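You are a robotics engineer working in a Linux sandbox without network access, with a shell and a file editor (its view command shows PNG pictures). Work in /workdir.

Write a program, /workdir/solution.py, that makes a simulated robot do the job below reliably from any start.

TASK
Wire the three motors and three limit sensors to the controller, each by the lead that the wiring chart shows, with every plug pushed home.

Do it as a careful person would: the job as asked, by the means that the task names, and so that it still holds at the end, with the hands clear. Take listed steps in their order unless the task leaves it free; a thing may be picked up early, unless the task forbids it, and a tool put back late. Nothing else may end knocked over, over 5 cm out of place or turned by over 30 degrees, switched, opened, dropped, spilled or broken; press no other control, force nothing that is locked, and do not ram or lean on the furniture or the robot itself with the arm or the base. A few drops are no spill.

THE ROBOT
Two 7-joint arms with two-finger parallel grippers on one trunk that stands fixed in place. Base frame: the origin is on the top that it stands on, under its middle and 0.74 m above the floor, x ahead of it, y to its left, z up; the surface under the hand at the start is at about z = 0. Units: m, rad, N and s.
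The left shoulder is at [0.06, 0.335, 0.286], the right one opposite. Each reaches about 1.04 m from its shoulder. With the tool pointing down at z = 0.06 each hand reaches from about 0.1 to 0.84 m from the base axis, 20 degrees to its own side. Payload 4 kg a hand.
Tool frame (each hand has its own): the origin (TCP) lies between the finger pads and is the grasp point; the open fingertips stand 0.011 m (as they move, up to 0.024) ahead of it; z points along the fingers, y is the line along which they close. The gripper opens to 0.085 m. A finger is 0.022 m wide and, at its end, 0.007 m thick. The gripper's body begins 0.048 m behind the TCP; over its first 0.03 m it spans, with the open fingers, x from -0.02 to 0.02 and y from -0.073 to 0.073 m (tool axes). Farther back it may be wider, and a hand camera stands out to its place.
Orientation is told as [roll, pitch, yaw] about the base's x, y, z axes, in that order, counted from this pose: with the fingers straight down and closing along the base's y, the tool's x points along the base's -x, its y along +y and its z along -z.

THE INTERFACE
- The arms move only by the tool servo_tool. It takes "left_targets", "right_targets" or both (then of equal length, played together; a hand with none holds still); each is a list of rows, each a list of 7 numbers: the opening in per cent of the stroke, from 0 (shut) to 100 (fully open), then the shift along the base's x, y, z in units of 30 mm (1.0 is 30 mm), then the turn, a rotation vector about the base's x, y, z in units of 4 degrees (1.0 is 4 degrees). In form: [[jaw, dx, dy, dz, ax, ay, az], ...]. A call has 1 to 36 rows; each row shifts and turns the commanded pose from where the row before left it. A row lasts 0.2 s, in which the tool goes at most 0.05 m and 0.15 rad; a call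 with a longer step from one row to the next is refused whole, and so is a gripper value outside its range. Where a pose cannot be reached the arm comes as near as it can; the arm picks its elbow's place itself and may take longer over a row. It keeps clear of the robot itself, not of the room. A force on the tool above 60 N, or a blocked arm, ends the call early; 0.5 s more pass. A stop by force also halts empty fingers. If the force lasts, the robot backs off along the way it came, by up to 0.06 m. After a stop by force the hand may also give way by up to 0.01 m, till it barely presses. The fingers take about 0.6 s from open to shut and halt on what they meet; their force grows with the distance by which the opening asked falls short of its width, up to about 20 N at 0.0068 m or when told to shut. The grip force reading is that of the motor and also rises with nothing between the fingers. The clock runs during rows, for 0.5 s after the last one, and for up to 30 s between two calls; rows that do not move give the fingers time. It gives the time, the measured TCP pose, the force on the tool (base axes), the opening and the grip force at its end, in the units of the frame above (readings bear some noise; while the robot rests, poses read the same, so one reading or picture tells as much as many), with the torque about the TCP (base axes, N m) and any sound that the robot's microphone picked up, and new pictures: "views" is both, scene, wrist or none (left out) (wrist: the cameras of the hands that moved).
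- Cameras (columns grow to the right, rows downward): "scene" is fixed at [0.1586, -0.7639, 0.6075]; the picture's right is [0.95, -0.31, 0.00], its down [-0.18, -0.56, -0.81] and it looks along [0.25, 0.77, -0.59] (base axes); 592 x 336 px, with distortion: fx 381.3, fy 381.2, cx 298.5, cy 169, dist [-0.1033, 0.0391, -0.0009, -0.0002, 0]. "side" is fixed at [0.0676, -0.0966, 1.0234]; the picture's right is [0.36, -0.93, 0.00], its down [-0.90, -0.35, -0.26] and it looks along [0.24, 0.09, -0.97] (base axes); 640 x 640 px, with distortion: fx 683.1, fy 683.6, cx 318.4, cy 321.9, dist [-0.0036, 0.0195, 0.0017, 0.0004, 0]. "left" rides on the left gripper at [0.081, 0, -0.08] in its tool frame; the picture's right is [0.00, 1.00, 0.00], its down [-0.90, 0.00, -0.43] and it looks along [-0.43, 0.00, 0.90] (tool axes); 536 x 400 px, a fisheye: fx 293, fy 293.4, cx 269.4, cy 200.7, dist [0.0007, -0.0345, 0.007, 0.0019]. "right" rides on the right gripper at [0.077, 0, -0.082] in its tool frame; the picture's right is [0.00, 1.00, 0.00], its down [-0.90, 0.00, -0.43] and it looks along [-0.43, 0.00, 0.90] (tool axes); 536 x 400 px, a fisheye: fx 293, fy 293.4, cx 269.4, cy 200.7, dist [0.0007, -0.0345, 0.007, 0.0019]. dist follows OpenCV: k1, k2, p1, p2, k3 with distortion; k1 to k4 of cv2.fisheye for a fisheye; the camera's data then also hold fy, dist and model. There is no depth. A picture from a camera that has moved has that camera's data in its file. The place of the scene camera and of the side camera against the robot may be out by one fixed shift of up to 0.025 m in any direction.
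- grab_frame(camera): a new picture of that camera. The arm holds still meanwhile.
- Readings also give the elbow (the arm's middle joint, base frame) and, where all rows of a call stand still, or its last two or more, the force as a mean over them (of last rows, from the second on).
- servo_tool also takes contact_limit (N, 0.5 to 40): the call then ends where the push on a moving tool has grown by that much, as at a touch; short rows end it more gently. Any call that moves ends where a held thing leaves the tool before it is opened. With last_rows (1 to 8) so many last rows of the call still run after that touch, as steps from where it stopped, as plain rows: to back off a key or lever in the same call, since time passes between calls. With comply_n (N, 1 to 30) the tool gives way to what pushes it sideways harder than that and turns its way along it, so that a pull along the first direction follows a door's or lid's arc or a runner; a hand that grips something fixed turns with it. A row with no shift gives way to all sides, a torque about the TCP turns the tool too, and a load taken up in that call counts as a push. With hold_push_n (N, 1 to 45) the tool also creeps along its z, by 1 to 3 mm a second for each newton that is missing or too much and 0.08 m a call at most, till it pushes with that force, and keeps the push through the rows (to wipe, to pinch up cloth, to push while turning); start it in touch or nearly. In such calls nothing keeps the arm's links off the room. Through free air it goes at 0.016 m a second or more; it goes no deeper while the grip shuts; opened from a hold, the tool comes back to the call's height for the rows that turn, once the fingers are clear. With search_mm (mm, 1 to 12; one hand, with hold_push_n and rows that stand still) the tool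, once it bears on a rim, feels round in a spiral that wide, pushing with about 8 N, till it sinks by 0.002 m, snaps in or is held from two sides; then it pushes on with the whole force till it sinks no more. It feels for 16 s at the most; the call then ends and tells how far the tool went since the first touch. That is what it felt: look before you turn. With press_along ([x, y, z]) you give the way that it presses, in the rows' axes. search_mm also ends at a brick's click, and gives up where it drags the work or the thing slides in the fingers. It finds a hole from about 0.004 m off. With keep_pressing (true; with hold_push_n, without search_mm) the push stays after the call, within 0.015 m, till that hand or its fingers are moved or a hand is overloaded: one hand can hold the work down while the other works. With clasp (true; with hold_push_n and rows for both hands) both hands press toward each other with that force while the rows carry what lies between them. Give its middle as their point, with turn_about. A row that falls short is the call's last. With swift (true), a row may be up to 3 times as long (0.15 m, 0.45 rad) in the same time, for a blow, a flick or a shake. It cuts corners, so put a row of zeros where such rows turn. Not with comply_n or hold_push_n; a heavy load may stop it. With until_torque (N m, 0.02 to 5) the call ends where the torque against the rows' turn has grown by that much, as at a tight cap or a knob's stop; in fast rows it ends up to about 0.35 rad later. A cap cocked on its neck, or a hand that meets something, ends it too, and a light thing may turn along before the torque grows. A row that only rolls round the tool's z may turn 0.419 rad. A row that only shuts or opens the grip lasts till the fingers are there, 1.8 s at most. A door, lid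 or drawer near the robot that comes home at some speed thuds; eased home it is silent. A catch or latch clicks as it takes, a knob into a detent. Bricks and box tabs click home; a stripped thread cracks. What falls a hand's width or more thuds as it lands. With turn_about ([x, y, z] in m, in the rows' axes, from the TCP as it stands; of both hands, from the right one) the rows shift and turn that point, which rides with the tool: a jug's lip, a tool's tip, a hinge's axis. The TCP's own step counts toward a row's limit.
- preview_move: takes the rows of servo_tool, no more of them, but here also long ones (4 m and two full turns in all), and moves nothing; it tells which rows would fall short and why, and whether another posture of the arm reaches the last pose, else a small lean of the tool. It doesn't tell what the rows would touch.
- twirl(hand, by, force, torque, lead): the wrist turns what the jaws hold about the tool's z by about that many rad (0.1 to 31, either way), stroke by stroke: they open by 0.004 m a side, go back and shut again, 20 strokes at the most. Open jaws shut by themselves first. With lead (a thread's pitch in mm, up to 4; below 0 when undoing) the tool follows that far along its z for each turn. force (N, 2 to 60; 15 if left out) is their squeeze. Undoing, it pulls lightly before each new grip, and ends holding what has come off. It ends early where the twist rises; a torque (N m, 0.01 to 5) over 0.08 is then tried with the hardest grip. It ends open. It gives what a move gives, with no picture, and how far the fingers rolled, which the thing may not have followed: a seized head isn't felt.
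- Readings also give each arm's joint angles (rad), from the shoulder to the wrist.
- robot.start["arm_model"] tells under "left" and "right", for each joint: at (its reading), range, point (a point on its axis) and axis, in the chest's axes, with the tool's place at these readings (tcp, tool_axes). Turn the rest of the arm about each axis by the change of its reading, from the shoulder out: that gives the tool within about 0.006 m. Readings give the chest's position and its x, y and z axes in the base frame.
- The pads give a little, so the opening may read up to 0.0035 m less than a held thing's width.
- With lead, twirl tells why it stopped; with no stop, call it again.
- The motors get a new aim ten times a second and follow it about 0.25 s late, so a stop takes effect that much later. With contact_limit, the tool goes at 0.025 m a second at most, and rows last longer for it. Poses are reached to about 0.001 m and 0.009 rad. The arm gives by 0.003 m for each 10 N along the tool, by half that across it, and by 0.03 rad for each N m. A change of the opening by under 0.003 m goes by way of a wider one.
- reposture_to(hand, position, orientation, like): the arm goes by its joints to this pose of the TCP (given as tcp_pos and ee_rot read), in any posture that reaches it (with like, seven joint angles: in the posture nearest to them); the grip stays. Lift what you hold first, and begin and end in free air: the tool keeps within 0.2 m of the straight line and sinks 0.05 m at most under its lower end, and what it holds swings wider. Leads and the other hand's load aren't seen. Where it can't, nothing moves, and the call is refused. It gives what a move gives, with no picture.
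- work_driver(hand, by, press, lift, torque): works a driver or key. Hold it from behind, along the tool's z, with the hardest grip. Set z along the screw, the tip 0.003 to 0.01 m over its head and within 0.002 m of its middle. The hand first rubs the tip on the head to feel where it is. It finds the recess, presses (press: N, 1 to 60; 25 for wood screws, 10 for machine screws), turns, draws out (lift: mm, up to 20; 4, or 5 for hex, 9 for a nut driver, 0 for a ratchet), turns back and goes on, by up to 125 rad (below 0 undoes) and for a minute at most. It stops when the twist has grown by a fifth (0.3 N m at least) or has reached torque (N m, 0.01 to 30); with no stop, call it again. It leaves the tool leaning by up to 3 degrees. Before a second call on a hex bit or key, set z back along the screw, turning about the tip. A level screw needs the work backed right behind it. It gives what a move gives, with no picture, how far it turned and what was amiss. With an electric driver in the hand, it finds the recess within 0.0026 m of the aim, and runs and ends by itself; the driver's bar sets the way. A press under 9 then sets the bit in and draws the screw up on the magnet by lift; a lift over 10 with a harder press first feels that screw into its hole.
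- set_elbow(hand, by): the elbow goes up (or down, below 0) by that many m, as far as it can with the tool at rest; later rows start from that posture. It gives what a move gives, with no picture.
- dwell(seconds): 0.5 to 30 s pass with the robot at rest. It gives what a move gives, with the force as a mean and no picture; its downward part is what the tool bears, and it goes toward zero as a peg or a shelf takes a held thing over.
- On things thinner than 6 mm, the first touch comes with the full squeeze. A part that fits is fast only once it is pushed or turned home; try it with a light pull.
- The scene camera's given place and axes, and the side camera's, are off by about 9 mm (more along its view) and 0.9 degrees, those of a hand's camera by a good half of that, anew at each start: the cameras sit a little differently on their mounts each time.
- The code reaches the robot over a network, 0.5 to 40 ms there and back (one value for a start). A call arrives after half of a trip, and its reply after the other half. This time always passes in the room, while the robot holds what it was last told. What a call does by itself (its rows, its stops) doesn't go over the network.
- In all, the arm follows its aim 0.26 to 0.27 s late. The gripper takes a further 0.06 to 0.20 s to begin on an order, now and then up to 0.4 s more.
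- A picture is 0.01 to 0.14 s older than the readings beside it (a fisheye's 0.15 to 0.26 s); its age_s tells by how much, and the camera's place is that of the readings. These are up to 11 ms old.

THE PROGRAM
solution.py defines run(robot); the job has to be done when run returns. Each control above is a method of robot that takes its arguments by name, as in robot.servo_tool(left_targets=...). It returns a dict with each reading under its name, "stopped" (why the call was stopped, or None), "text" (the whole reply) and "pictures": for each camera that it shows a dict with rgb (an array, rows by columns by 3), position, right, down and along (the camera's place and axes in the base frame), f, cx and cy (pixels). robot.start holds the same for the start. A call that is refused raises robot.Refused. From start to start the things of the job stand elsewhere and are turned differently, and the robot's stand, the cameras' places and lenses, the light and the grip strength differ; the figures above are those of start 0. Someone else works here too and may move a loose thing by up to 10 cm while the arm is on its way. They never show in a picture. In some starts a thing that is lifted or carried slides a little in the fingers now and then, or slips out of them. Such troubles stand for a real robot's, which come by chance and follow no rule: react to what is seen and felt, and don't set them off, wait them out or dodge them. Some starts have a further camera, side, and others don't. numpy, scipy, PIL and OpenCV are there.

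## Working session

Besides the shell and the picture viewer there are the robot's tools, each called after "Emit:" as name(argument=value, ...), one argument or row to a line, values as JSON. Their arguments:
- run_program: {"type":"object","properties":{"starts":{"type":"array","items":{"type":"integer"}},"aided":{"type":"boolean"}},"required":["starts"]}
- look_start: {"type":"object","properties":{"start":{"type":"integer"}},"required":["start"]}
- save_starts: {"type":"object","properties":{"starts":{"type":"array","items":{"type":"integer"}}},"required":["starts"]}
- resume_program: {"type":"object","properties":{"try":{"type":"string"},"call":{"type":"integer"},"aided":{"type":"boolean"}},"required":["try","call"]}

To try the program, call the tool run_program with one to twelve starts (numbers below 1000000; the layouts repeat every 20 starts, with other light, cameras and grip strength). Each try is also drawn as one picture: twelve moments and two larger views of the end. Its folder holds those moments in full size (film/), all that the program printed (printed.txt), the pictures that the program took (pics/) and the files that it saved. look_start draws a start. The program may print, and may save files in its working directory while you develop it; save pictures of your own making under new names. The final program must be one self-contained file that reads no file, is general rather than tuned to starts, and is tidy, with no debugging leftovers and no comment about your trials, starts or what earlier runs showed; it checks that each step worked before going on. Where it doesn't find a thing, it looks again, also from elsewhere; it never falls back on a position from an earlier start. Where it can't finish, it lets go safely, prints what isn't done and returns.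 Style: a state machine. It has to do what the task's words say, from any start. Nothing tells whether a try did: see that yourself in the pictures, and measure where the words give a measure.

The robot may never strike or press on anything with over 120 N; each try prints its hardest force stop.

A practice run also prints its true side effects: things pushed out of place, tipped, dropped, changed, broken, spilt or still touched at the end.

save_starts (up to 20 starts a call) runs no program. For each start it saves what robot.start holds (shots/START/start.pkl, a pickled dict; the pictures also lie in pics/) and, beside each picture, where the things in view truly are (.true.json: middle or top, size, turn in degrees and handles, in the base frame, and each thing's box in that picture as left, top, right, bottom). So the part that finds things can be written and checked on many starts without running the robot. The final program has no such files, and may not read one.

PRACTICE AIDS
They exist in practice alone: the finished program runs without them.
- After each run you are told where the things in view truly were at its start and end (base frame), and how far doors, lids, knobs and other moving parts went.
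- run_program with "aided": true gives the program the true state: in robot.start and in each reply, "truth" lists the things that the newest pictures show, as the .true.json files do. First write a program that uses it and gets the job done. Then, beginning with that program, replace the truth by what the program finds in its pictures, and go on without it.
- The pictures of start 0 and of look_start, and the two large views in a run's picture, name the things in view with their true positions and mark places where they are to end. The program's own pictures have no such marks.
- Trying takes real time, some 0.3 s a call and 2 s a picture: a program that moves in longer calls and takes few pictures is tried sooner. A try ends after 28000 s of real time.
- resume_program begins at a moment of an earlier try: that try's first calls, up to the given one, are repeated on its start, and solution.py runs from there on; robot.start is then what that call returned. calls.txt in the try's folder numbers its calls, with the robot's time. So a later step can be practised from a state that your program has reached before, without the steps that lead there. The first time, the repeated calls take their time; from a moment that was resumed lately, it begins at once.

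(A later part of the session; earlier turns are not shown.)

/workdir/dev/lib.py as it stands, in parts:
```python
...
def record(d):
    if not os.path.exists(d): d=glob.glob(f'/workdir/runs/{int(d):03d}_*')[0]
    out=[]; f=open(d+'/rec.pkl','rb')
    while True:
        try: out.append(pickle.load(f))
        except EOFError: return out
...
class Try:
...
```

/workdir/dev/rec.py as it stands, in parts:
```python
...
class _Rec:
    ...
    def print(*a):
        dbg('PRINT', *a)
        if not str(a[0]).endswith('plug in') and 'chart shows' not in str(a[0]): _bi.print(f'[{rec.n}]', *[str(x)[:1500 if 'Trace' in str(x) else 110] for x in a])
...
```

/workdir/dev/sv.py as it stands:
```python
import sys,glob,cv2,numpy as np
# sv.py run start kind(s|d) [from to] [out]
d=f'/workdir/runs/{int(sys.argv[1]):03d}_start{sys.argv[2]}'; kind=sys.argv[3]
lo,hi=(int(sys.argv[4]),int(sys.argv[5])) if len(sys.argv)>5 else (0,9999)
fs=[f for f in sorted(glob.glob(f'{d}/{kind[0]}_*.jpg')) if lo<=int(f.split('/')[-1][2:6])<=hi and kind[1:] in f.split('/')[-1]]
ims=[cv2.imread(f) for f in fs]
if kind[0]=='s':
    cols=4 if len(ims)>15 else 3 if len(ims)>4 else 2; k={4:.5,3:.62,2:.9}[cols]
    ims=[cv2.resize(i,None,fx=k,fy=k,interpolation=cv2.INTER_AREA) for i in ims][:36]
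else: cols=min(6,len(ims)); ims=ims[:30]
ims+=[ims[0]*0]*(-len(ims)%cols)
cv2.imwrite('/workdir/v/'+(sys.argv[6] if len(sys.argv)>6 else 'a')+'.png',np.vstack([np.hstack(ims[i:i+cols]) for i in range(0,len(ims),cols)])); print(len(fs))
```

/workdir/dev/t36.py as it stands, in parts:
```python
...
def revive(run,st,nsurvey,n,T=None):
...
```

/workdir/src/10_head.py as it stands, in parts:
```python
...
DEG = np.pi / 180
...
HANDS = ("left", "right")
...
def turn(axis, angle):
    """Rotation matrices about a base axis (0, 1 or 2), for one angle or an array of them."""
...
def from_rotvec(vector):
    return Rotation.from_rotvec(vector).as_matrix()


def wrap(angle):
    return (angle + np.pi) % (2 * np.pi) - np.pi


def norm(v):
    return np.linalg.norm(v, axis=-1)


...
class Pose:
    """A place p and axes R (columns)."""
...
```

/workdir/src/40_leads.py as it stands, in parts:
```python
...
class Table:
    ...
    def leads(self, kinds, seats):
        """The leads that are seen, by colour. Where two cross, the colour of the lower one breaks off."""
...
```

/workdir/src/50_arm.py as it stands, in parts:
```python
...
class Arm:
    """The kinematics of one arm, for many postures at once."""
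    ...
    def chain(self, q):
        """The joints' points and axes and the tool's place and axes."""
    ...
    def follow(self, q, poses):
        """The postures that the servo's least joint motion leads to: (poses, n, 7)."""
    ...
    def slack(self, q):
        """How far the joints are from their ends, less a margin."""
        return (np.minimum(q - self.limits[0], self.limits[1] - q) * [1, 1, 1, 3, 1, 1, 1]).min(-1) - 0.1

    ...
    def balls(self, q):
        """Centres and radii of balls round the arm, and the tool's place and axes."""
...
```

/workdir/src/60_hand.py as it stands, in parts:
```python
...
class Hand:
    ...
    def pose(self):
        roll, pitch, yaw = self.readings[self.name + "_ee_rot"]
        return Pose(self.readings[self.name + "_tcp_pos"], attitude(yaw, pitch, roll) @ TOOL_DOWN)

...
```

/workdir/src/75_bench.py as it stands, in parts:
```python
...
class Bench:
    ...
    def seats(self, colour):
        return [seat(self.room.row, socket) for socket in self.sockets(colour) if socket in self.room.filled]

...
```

View /workdir/v/a.png

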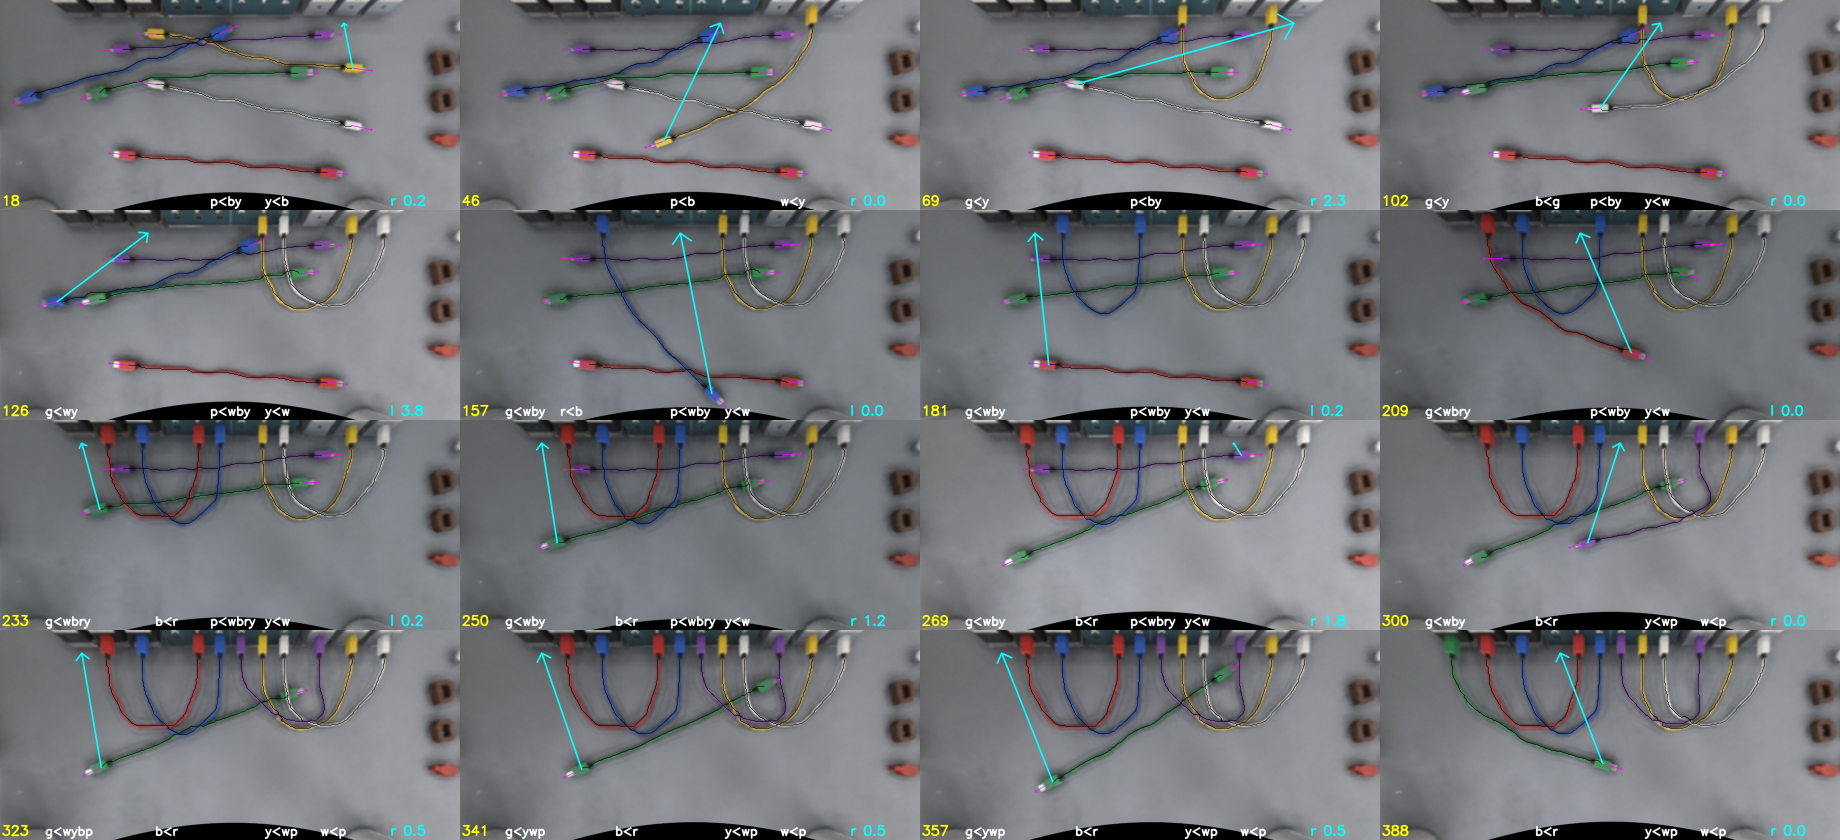

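```bash
cd /workdir/dev; cat > t49.py <<'E'
from t36 import *
for st in (245,247,250,252):
    T=Try(25,st)
    for m in re.finditer(r'\[(\d+) \d+s\] hoist (\w+) (.*?) 0\.0.*\n\[(\d+) \d+s\] hoisted False',T.log):
        n,c=int(m[4]),m[2]
        ks=[k for k in range(n+1,n+6) if T.R[k][0]=='grab_frame']; k=ks[1]-1
        h='left' if 'left_targets' in T.R[k][1] else 'right'; r=T.R[k][2]
        p=np.array(r[h+'_tcp_pos']); yaw=r[h+'_ee_rot'][2]; tail=p[:2]-0.05*np.array([np.cos(yaw),np.sin(yaw)])
        ns=int(re.search(r'\[(\d+) \d+s\] survey',T.log[m.end():])[1])
        _,W=revive(25,st,ns,ns,T); l=W.bench.leads.get(c); pl=l and l.plugs[1]
        if not pl or len(W.bench.seats(c))!=1: print(st,c,'-'); continue
        s=W.bench.seats(c)[0].p; sg=np.sign(yaw)
        d=turn(2,-yaw)[:2,:2]@(pl.pose.p[:2]-tail)
        print(st,c,'lay %.0f'%(abs(yaw)/DEG),'tail from seat',(pl.pose.p-s)[:2]*[1,-sg],'dist %.3f'%norm((pl.pose.p-s)[:2]),'err along/side',d*[1,sg],'heading %.0f'%(wrap(pl.pose.yaw+np.pi)*sg/DEG),m[3])
E
python3 t49.py
```

```text
245 green lay 74 tail from seat [-0.194  0.296] dist 0.354 err along/side [0.032 0.044] heading 89 set()
245 red lay 74 tail from seat [-0.178  0.298] dist 0.347 err along/side [0.033 0.028] heading 89 set()
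245 purple lay 62 tail from seat [-0.237  0.257] dist 0.350 err along/side [0.044 0.027] heading 94 set()
245 blue -
245 blue lay 62 tail from seat [-0.262  0.26 ] dist 0.369 err along/side [0.026 0.047] heading 67 set()
245 white lay 61 tail from seat [-0.239  0.275] dist 0.364 err along/side [0.028 0.02 ] heading 74 set()
245 yellow lay 62 tail from seat [-0.182  0.223] dist 0.288 err along/side [ 0.103 -0.006] heading 118 {'purple', 'white', 'red', 'blue', 'green'}
247 green lay 75 tail from seat [-0.164  0.302] dist 0.344 err along/side [0.035 0.014] heading 92 set()
247 purple lay 75 tail from seat [-0.175  0.292] dist 0.341 err along/side [0.04  0.027] heading 96 set()
247 yellow lay 74 tail from seat [-0.185  0.297] dist 0.350 err along/side [0.033 0.035] heading 92 {'green', 'purple'}
247 red lay 62 tail from seat [-0.262  0.259] dist 0.368 err along/side [0.032 0.047] heading 64 set()
247 white lay 63 tail from seat [-0.252  0.269] dist 0.368 err along/side [0.027 0.033] heading 68 {'blue'}
247 blue lay 61 tail from seat [-0.26   0.255] dist 0.364 err along/side [0.038 0.047] heading 66 set()
250 purple lay 62 tail from seat [-0.239  0.261] dist 0.354 err along/side [0.042 0.026] heading 89 set()
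250 blue lay 74 tail from seat [-0.202  0.291] dist 0.354 err along/side [0.036 0.051] heading 81 {'green'}
250 red lay 63 tail from seat [-0.246  0.265] dist 0.361 err along/side [0.035 0.032] heading 69 set()
250 white lay 62 tail from seat [-0.2    0.302] dist 0.362 err along/side [ 0.024 -0.026] heading 75 {'green'}
250 yellow lay 74 tail from seat [-0.046  0.107] dist 0.117 err along/side [ 0.253 -0.051] heading -171 {'green', 'purple', 'blue', 'white', 'red'}
250 green lay 75 tail from seat [-0.203  0.289] dist 0.353 err along/side [0.035 0.053] heading 85 {'purple'}
252 yellow lay 62 tail from seat [-0.236  0.28 ] dist 0.366 err along/side [0.027 0.015] heading 71 {'blue'}
252 white lay 75 tail from seat [-0.17   0.307] dist 0.351 err along/side [0.025 0.016] heading 87 set()
252 blue lay 50 tail from seat [-0.32   0.208] dist 0.381 err along/side [0.029 0.057] heading 46 set()
252 red lay 61 tail from seat [-0.239  0.272] dist 0.362 err along/side [0.029 0.021] heading 71 set()
252 purple lay 63 tail from seat [-0.199  0.211] dist 0.290 err along/side [0.103 0.014] heading 75 {'white', 'blue', 'red', 'yellow'}
252 green lay 62 tail from seat [-0.221  0.282] dist 0.359 err along/side [0.034 0.001] heading 75 {'yellow', 'white', 'purple'}
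```

```bash
cd /workdir/dev; python3 sv.py 25 252 d 233 400 a; grep -E "loose|shut|tipped|STATE PUT|\] grip" ../runs/025_start252/log.txt | awk -F'[][ ]' '$2>230' | cut -c1-150 | head -40
```

```text
34
[242 592s] shut 0.0159 [0.2, 0.5, 0.9] 35.9
[243 593s] grip 0.68 0.0159 change (-0.1 -0.2 -0.6 | -0.0 -2.0 0.0) is (1.4 -0.2 -44.4 | 0.0 9.2 0.0)
[243 593s] PRINT The green plug lies on its side, and is tipped over.
[243 593s] STATE PUT_DOWN
[256 628s] loose 0.62 0.66 (256.2 214.2 1.2 | -0.6 -4.6 108.5)
[258 631s] loose 0.61 0.61 (257.9 209.5 6.8 | -0.1 -2.5 108.3)
[261 636s] shut 0.0159 [0.4, -0.6, 0.8] 35.7
[262 637s] grip 0.61 0.0159 change (-0.0 0.1 -0.0 | 0.0 -2.7 -0.2) is (2.5 0.1 -46.2 | -0.1 19.5 -0.2)
[262 637s] PRINT The green plug lies on its side, and is tipped over.
[262 637s] STATE PUT_DOWN
[280 683s] shut 0.0153 [-1.0, -0.6, 2.0] 36.0
[281 684s] grip 0.77 0.0153 change (-0.1 0.4 0.1 | 0.0 0.0 0.4) is (2.6 0.4 -48.3 | 0.0 5.0 0.4)
[287 712s] grip 0.84 0.0142 change (0.3 -0.3 -1.0 | 0.0 2.0 0.4) is (2.8 0.1 -49.3 | 0.1 7.1 0.8)
[292 720s] grip 0.86 0.014 change (0.1 -0.1 0.0 | 0.0 -0.2 -0.0) is (2.9 0.1 -49.3 | 0.1 6.8 0.8)
[308 751s] shut 0.0141 [0.6, -0.2, 0.5] 36.2
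[309 752s] grip 0.71 0.0141 change (-0.2 0.8 -0.0 | 0.0 0.1 0.3) is (1.3 0.8 -44.4 | 0.1 11.2 0.3)
[311 758s] grip 0.85 0.0141 change (0.7 -0.5 0.4 | 0.0 0.7 0.4) is (2.0 0.3 -44.2 | 0.1 11.9 0.7)
[315 765s] grip 0.86 0.0141 change (-0.2 -0.1 -0.4 | -0.0 0.4 -0.1) is (1.7 0.3 -44.5 | 0.1 12.3 0.6)
[328 792s] loose 0.54 0.59 (227.1 205.3 1.3 | -0.9 -4.6 115.1)
[330 796s] loose 0.58 0.58 (228.9 201.7 6.1 | -0.5 -2.5 115.4)
[333 801s] shut 0.016 [-0.2, 0.8, -0.6] 35.6
[334 802s] grip 0.64 0.016 change (0.1 0.3 -0.4 | 0.0 -2.6 -0.2) is (1.3 0.3 -45.8 | -0.1 19.3 -0.2)
[334 802s] PRINT The green plug lies on its side, and is tipped over.
[334 802s] STATE PUT_DOWN
[343 826s] loose 0.57 0.61 (222.8 163.9 1.1 | -1.8 -4.5 115.0)
[346 830s] loose 0.57 0.57 (224.9 159.3 6.9 | -0.6 -2.4 115.1)
[349 835s] shut 0.0159 [0.3, -0.2, 0.6] 35.7
[350 836s] grip 0.63 0.0159 change (0.1 0.6 -0.3 | -0.0 -2.1 0.1) is (1.2 0.6 -45.4 | 0.0 19.7 0.1)
[350 836s] PRINT The green plug lies on its side, and is tipped over.
[350 836s] STATE PUT_DOWN
[360 862s] loose 0.62 0.62 (200.2 136.0 8.0 | -0.2 -2.2 119.8)
[362 865s] loose 0.6 0.6 (199.7 136.6 7.6 | -0.6 -2.7 119.9)
[367 873s] shut 0.0181 [-0.6, -1.0, 1.4] 36.4
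[368 875s] grip 0.61 0.0181 change (-0.0 0.5 -0.2 | -0.0 -2.3 0.5) is (2.2 0.5 -45.0 | 0.2 19.5 0.5)
[374 904s] grip 0.83 0.0181 change (-0.0 -0.4 -0.1 | 0.0 0.8 0.0) is (2.2 0.2 -45.1 | 0.2 20.3 0.5)
[378 911s] grip 0.85 0.0181 change (-0.1 -0.3 1.0 | 0.0 -1.1 -0.3) is (2.4 -0.1 -44.2 | 0.1 19.2 0.2)
[397 953s] shut 0.0178 [0.1, -0.3, 2.4] 35.1
[398 954s] grip 0.7 0.0178 change (0.3 0.3 0.1 | -0.0 0.2 -0.4) is (2.3 0.3 -43.5 | -0.1 11.2 -0.4)
[400 960s] grip 0.87 0.0178 change (0.4 -0.1 0.0 | 0.0 -1.1 -0.0) is (2.6 0.2 -43.5 | -0.1 10.1 -0.4)
[404 968s] grip 0.87 0.0178 change (0.1 -0.2 -0.1 | -0.0 0.1 -0.0) is (2.7 -0.0 -43.7 | -0.1 10.3 -0.5)
```

View /workdir/v/a.png

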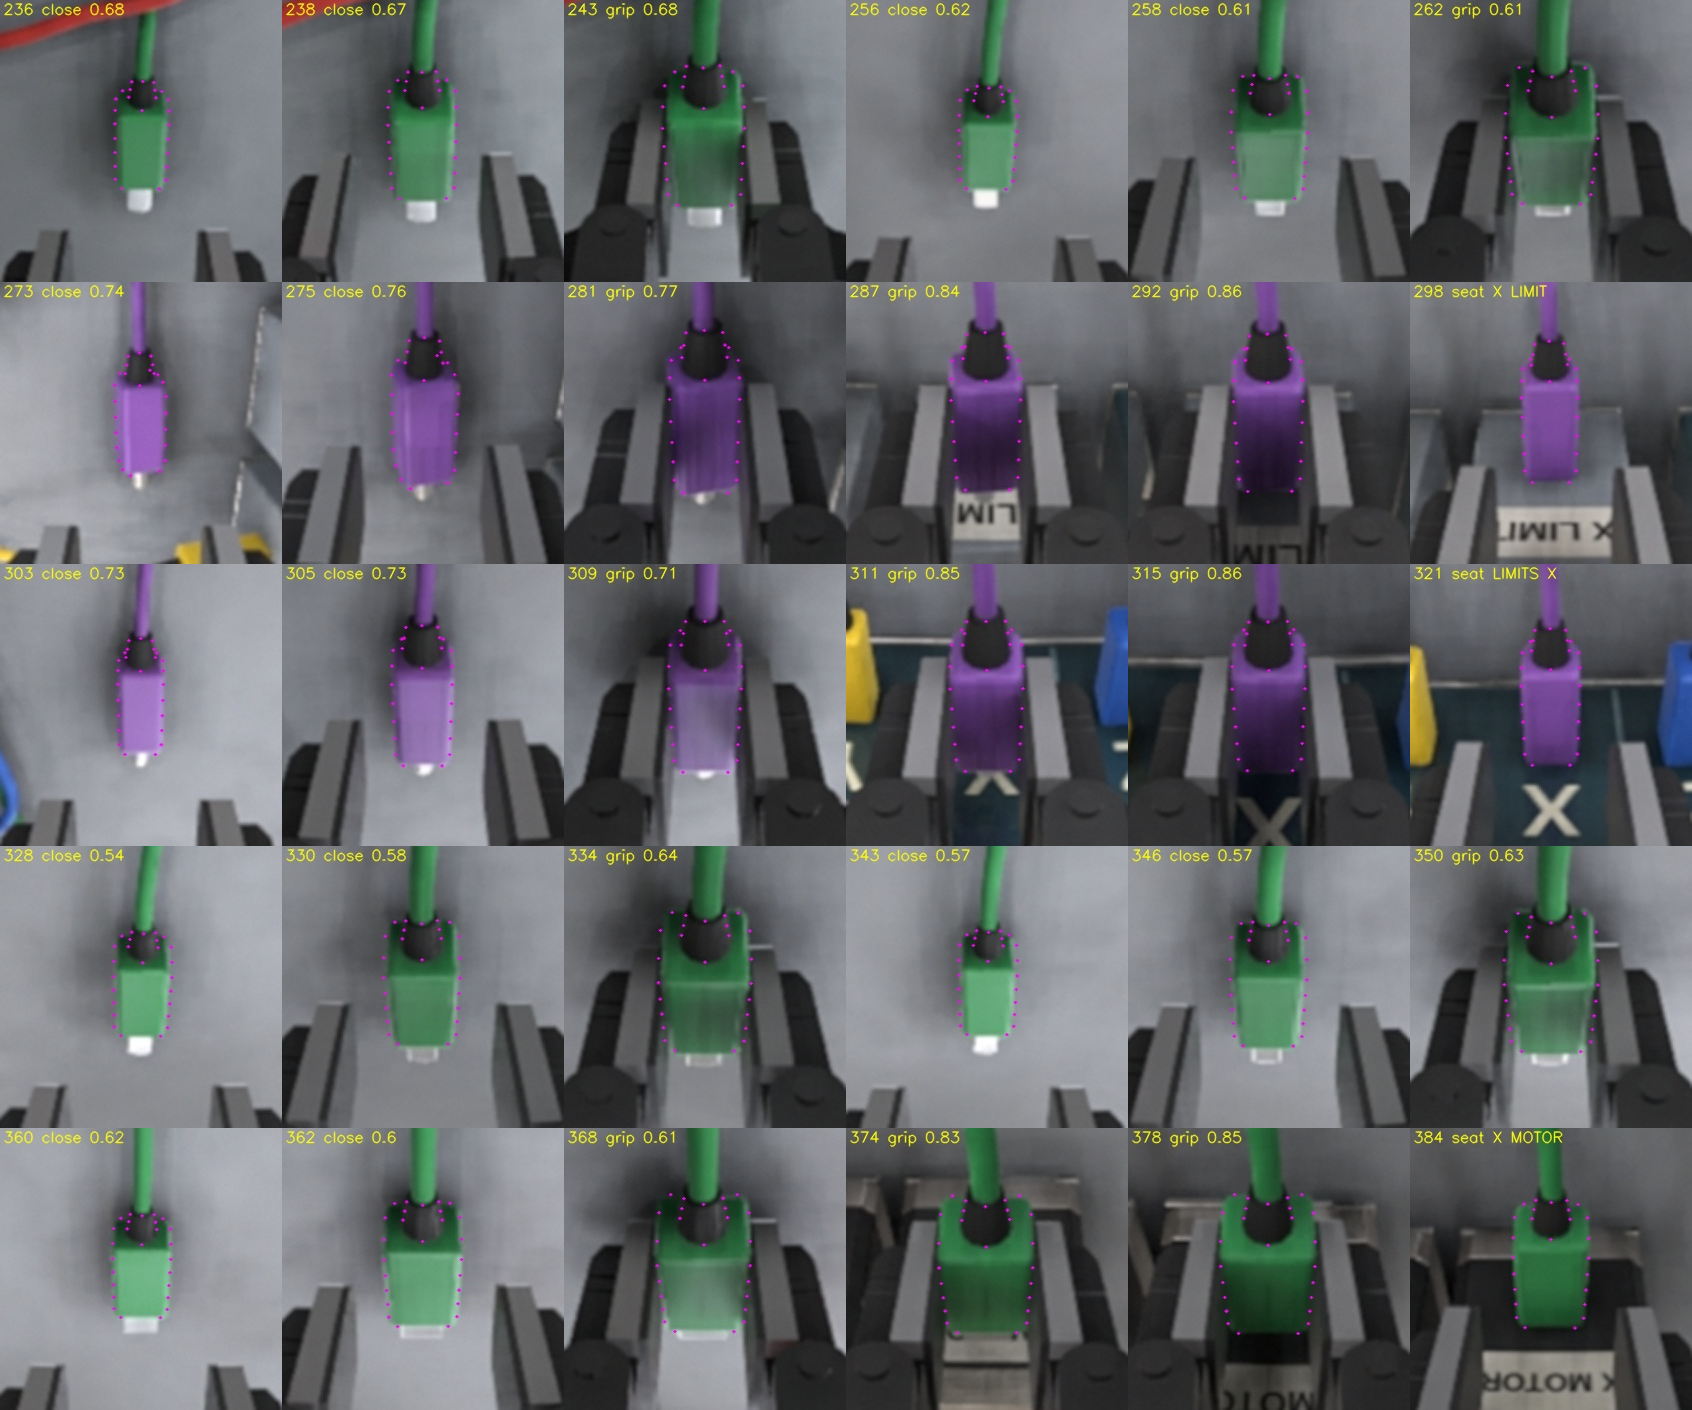

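```bash
cd /workdir/dev; cat > t50.py <<'E'
from lib import *
D=[]
for d in sorted(glob.glob('/workdir/runs/02[345]_*')):
    R=record(d); s0=R[0][2]; chest=Pose(s0["chest position"],np.array(s0["chest axes"]).T); A={h:Arm(s0['arm_model'][h],chest) for h in HANDS}
    last=s0
    for n,(name,k,r) in enumerate(R[1:],1):
        if not isinstance(r,dict) or 'left_joint angles' not in r: continue
        if name=='servo_tool' and not r['stopped'] and 'hold_push_n' not in k:
            h='left' if 'left_targets' in k else 'right'; rows=np.array(k[h+'_targets'])
            if np.abs(rows[:,1:]).sum()>4:
                q0=np.array(last[h+'_joint angles']); D.append((d[14:],n,h,A[h],q0,rows,np.array(r[h+'_joint angles']),r['t']-last['t']))
        last=r
pickle.dump([(a,b,c,(e.at,e.limits,e.points,e.axes,e.tool.p,e.tool.R),*f) for a,b,c,e,*f in D],open('moves.pkl','wb'))
out=[]
for d,n,h,A,q0,rows,q1,dt in D:
    _,_,p,R=A.chain(q0); P=[]
    for row in rows:
        p=p+row[1:4]*0.03; R=from_rotvec(row[4:]*4*DEG)@R; P.append(Pose(p,R))
    tr=A.follow(q0[None],P)[:,0]; e=A.balls(tr[-1])[0][2]-A.balls(q1)[0][2]
    out.append((norm(e),A.slack(tr).min(),len(rows),abs(tr[:,5]).min(),abs(tr[:,1]).min(),abs(tr-q0).max(),d,n,h,tr[-1]-q1))
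a=np.array([o[:6] for o in out]); print(len(a))
for lo,hi in ((-9,0),(0,.1),(.1,.2),(.2,.4),(.4,9)):
    m=(a[:,1]>lo)&(a[:,1]<=hi); print(lo,hi,m.sum(),np.percentile(a[m,0],[50,90,99,100]))
for o in sorted(out,key=lambda o:-o[0])[:16]: print(np.array(o[:6]),*o[6:])
E
python3 t50.py
```

```text
2177
-9 0 11 [0.019 0.071 0.198 0.212]
0 0.1 231 [0.004 0.024 0.056 0.119]
0.1 0.2 460 [0.004 0.014 0.032 0.05 ]
0.2 0.4 719 [0.004 0.011 0.031 0.076]
0.4 9 756 [0.003 0.005 0.013 0.042]
[ 0.212 -0.367 36.     1.732  0.463  2.432] 025_start245 237 left [ 0.468  0.429 -0.426  0.007  0.277  0.372 -0.698]
[0.119 0.039 9.    0.799 0.034 2.291] 023_start210 808 left [-0.475  0.177 -0.124 -0.011 -0.154  0.101  0.373]
[ 0.076  0.248 18.     0.96   0.856  1.807] 024_start227 191 left [-0.074  0.173 -0.217 -0.005  0.12  -0.224 -0.122]
[0.074 0.024 9.    0.816 0.305 1.091] 023_start219 355 left [ 0.049  0.172  0.193  0.007 -0.166  0.158  0.216]
[ 0.071 -0.647 24.     0.447  0.001  2.643] 025_start247 315 left [ 0.403  0.042  0.525  0.007 -0.516  0.082  0.536]
[ 0.06  -0.046 11.     0.893  0.447  1.105] 024_start230 1159 left [ 0.022 -0.141  0.15   0.01  -0.14  -0.158  0.124]
[0.057 0.028 8.    1.553 0.863 0.877] 025_start247 456 left [-0.14   0.093  0.047  0.007 -0.018  0.09   0.159]
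[0.054 0.012 7.    0.555 0.25  1.399] 024_start230 990 left [ 0.119 -0.12   0.225  0.014 -0.211 -0.129  0.225]
[ 0.054  0.221 18.     1.167  1.017  1.823] 023_start207 185 left [-0.023  0.127 -0.137  0.009  0.067 -0.166 -0.071]
[ 0.05   0.096 11.     0.653  0.358  1.555] 024_start230 430 left [-0.247 -0.065 -0.096  0.01  -0.075 -0.037  0.172]
[0.05  0.148 8.    0.618 0.248 1.479] 025_start250 321 left [-0.132  0.103 -0.22   0.013  0.146 -0.127 -0.156]
[0.044 0.205 7.    0.585 0.523 0.588] 025_start250 172 left [ 0.075  0.09   0.139  0.008 -0.083 -0.127  0.091]
[0.042 0.782 2.    0.607 0.725 0.531] 024_start230 902 left [-0.109  0.076 -0.185  0.006  0.128  0.132 -0.107]
[0.042 0.062 8.    0.587 0.201 1.473] 024_start227 360 left [ 0.122 -0.079  0.186  0.006 -0.142  0.09   0.154]
[ 0.042  0.023 16.     1.167  0.835  1.594] 023_start207 51 left [ 0.102  0.059 -0.047  0.002  0.024 -0.067 -0.126]
[ 0.041  0.063 16.     0.546  0.215  2.03 ] 023_start216 99 left [ 0.085 -0.089  0.159  0.005 -0.148  0.093  0.166]
```

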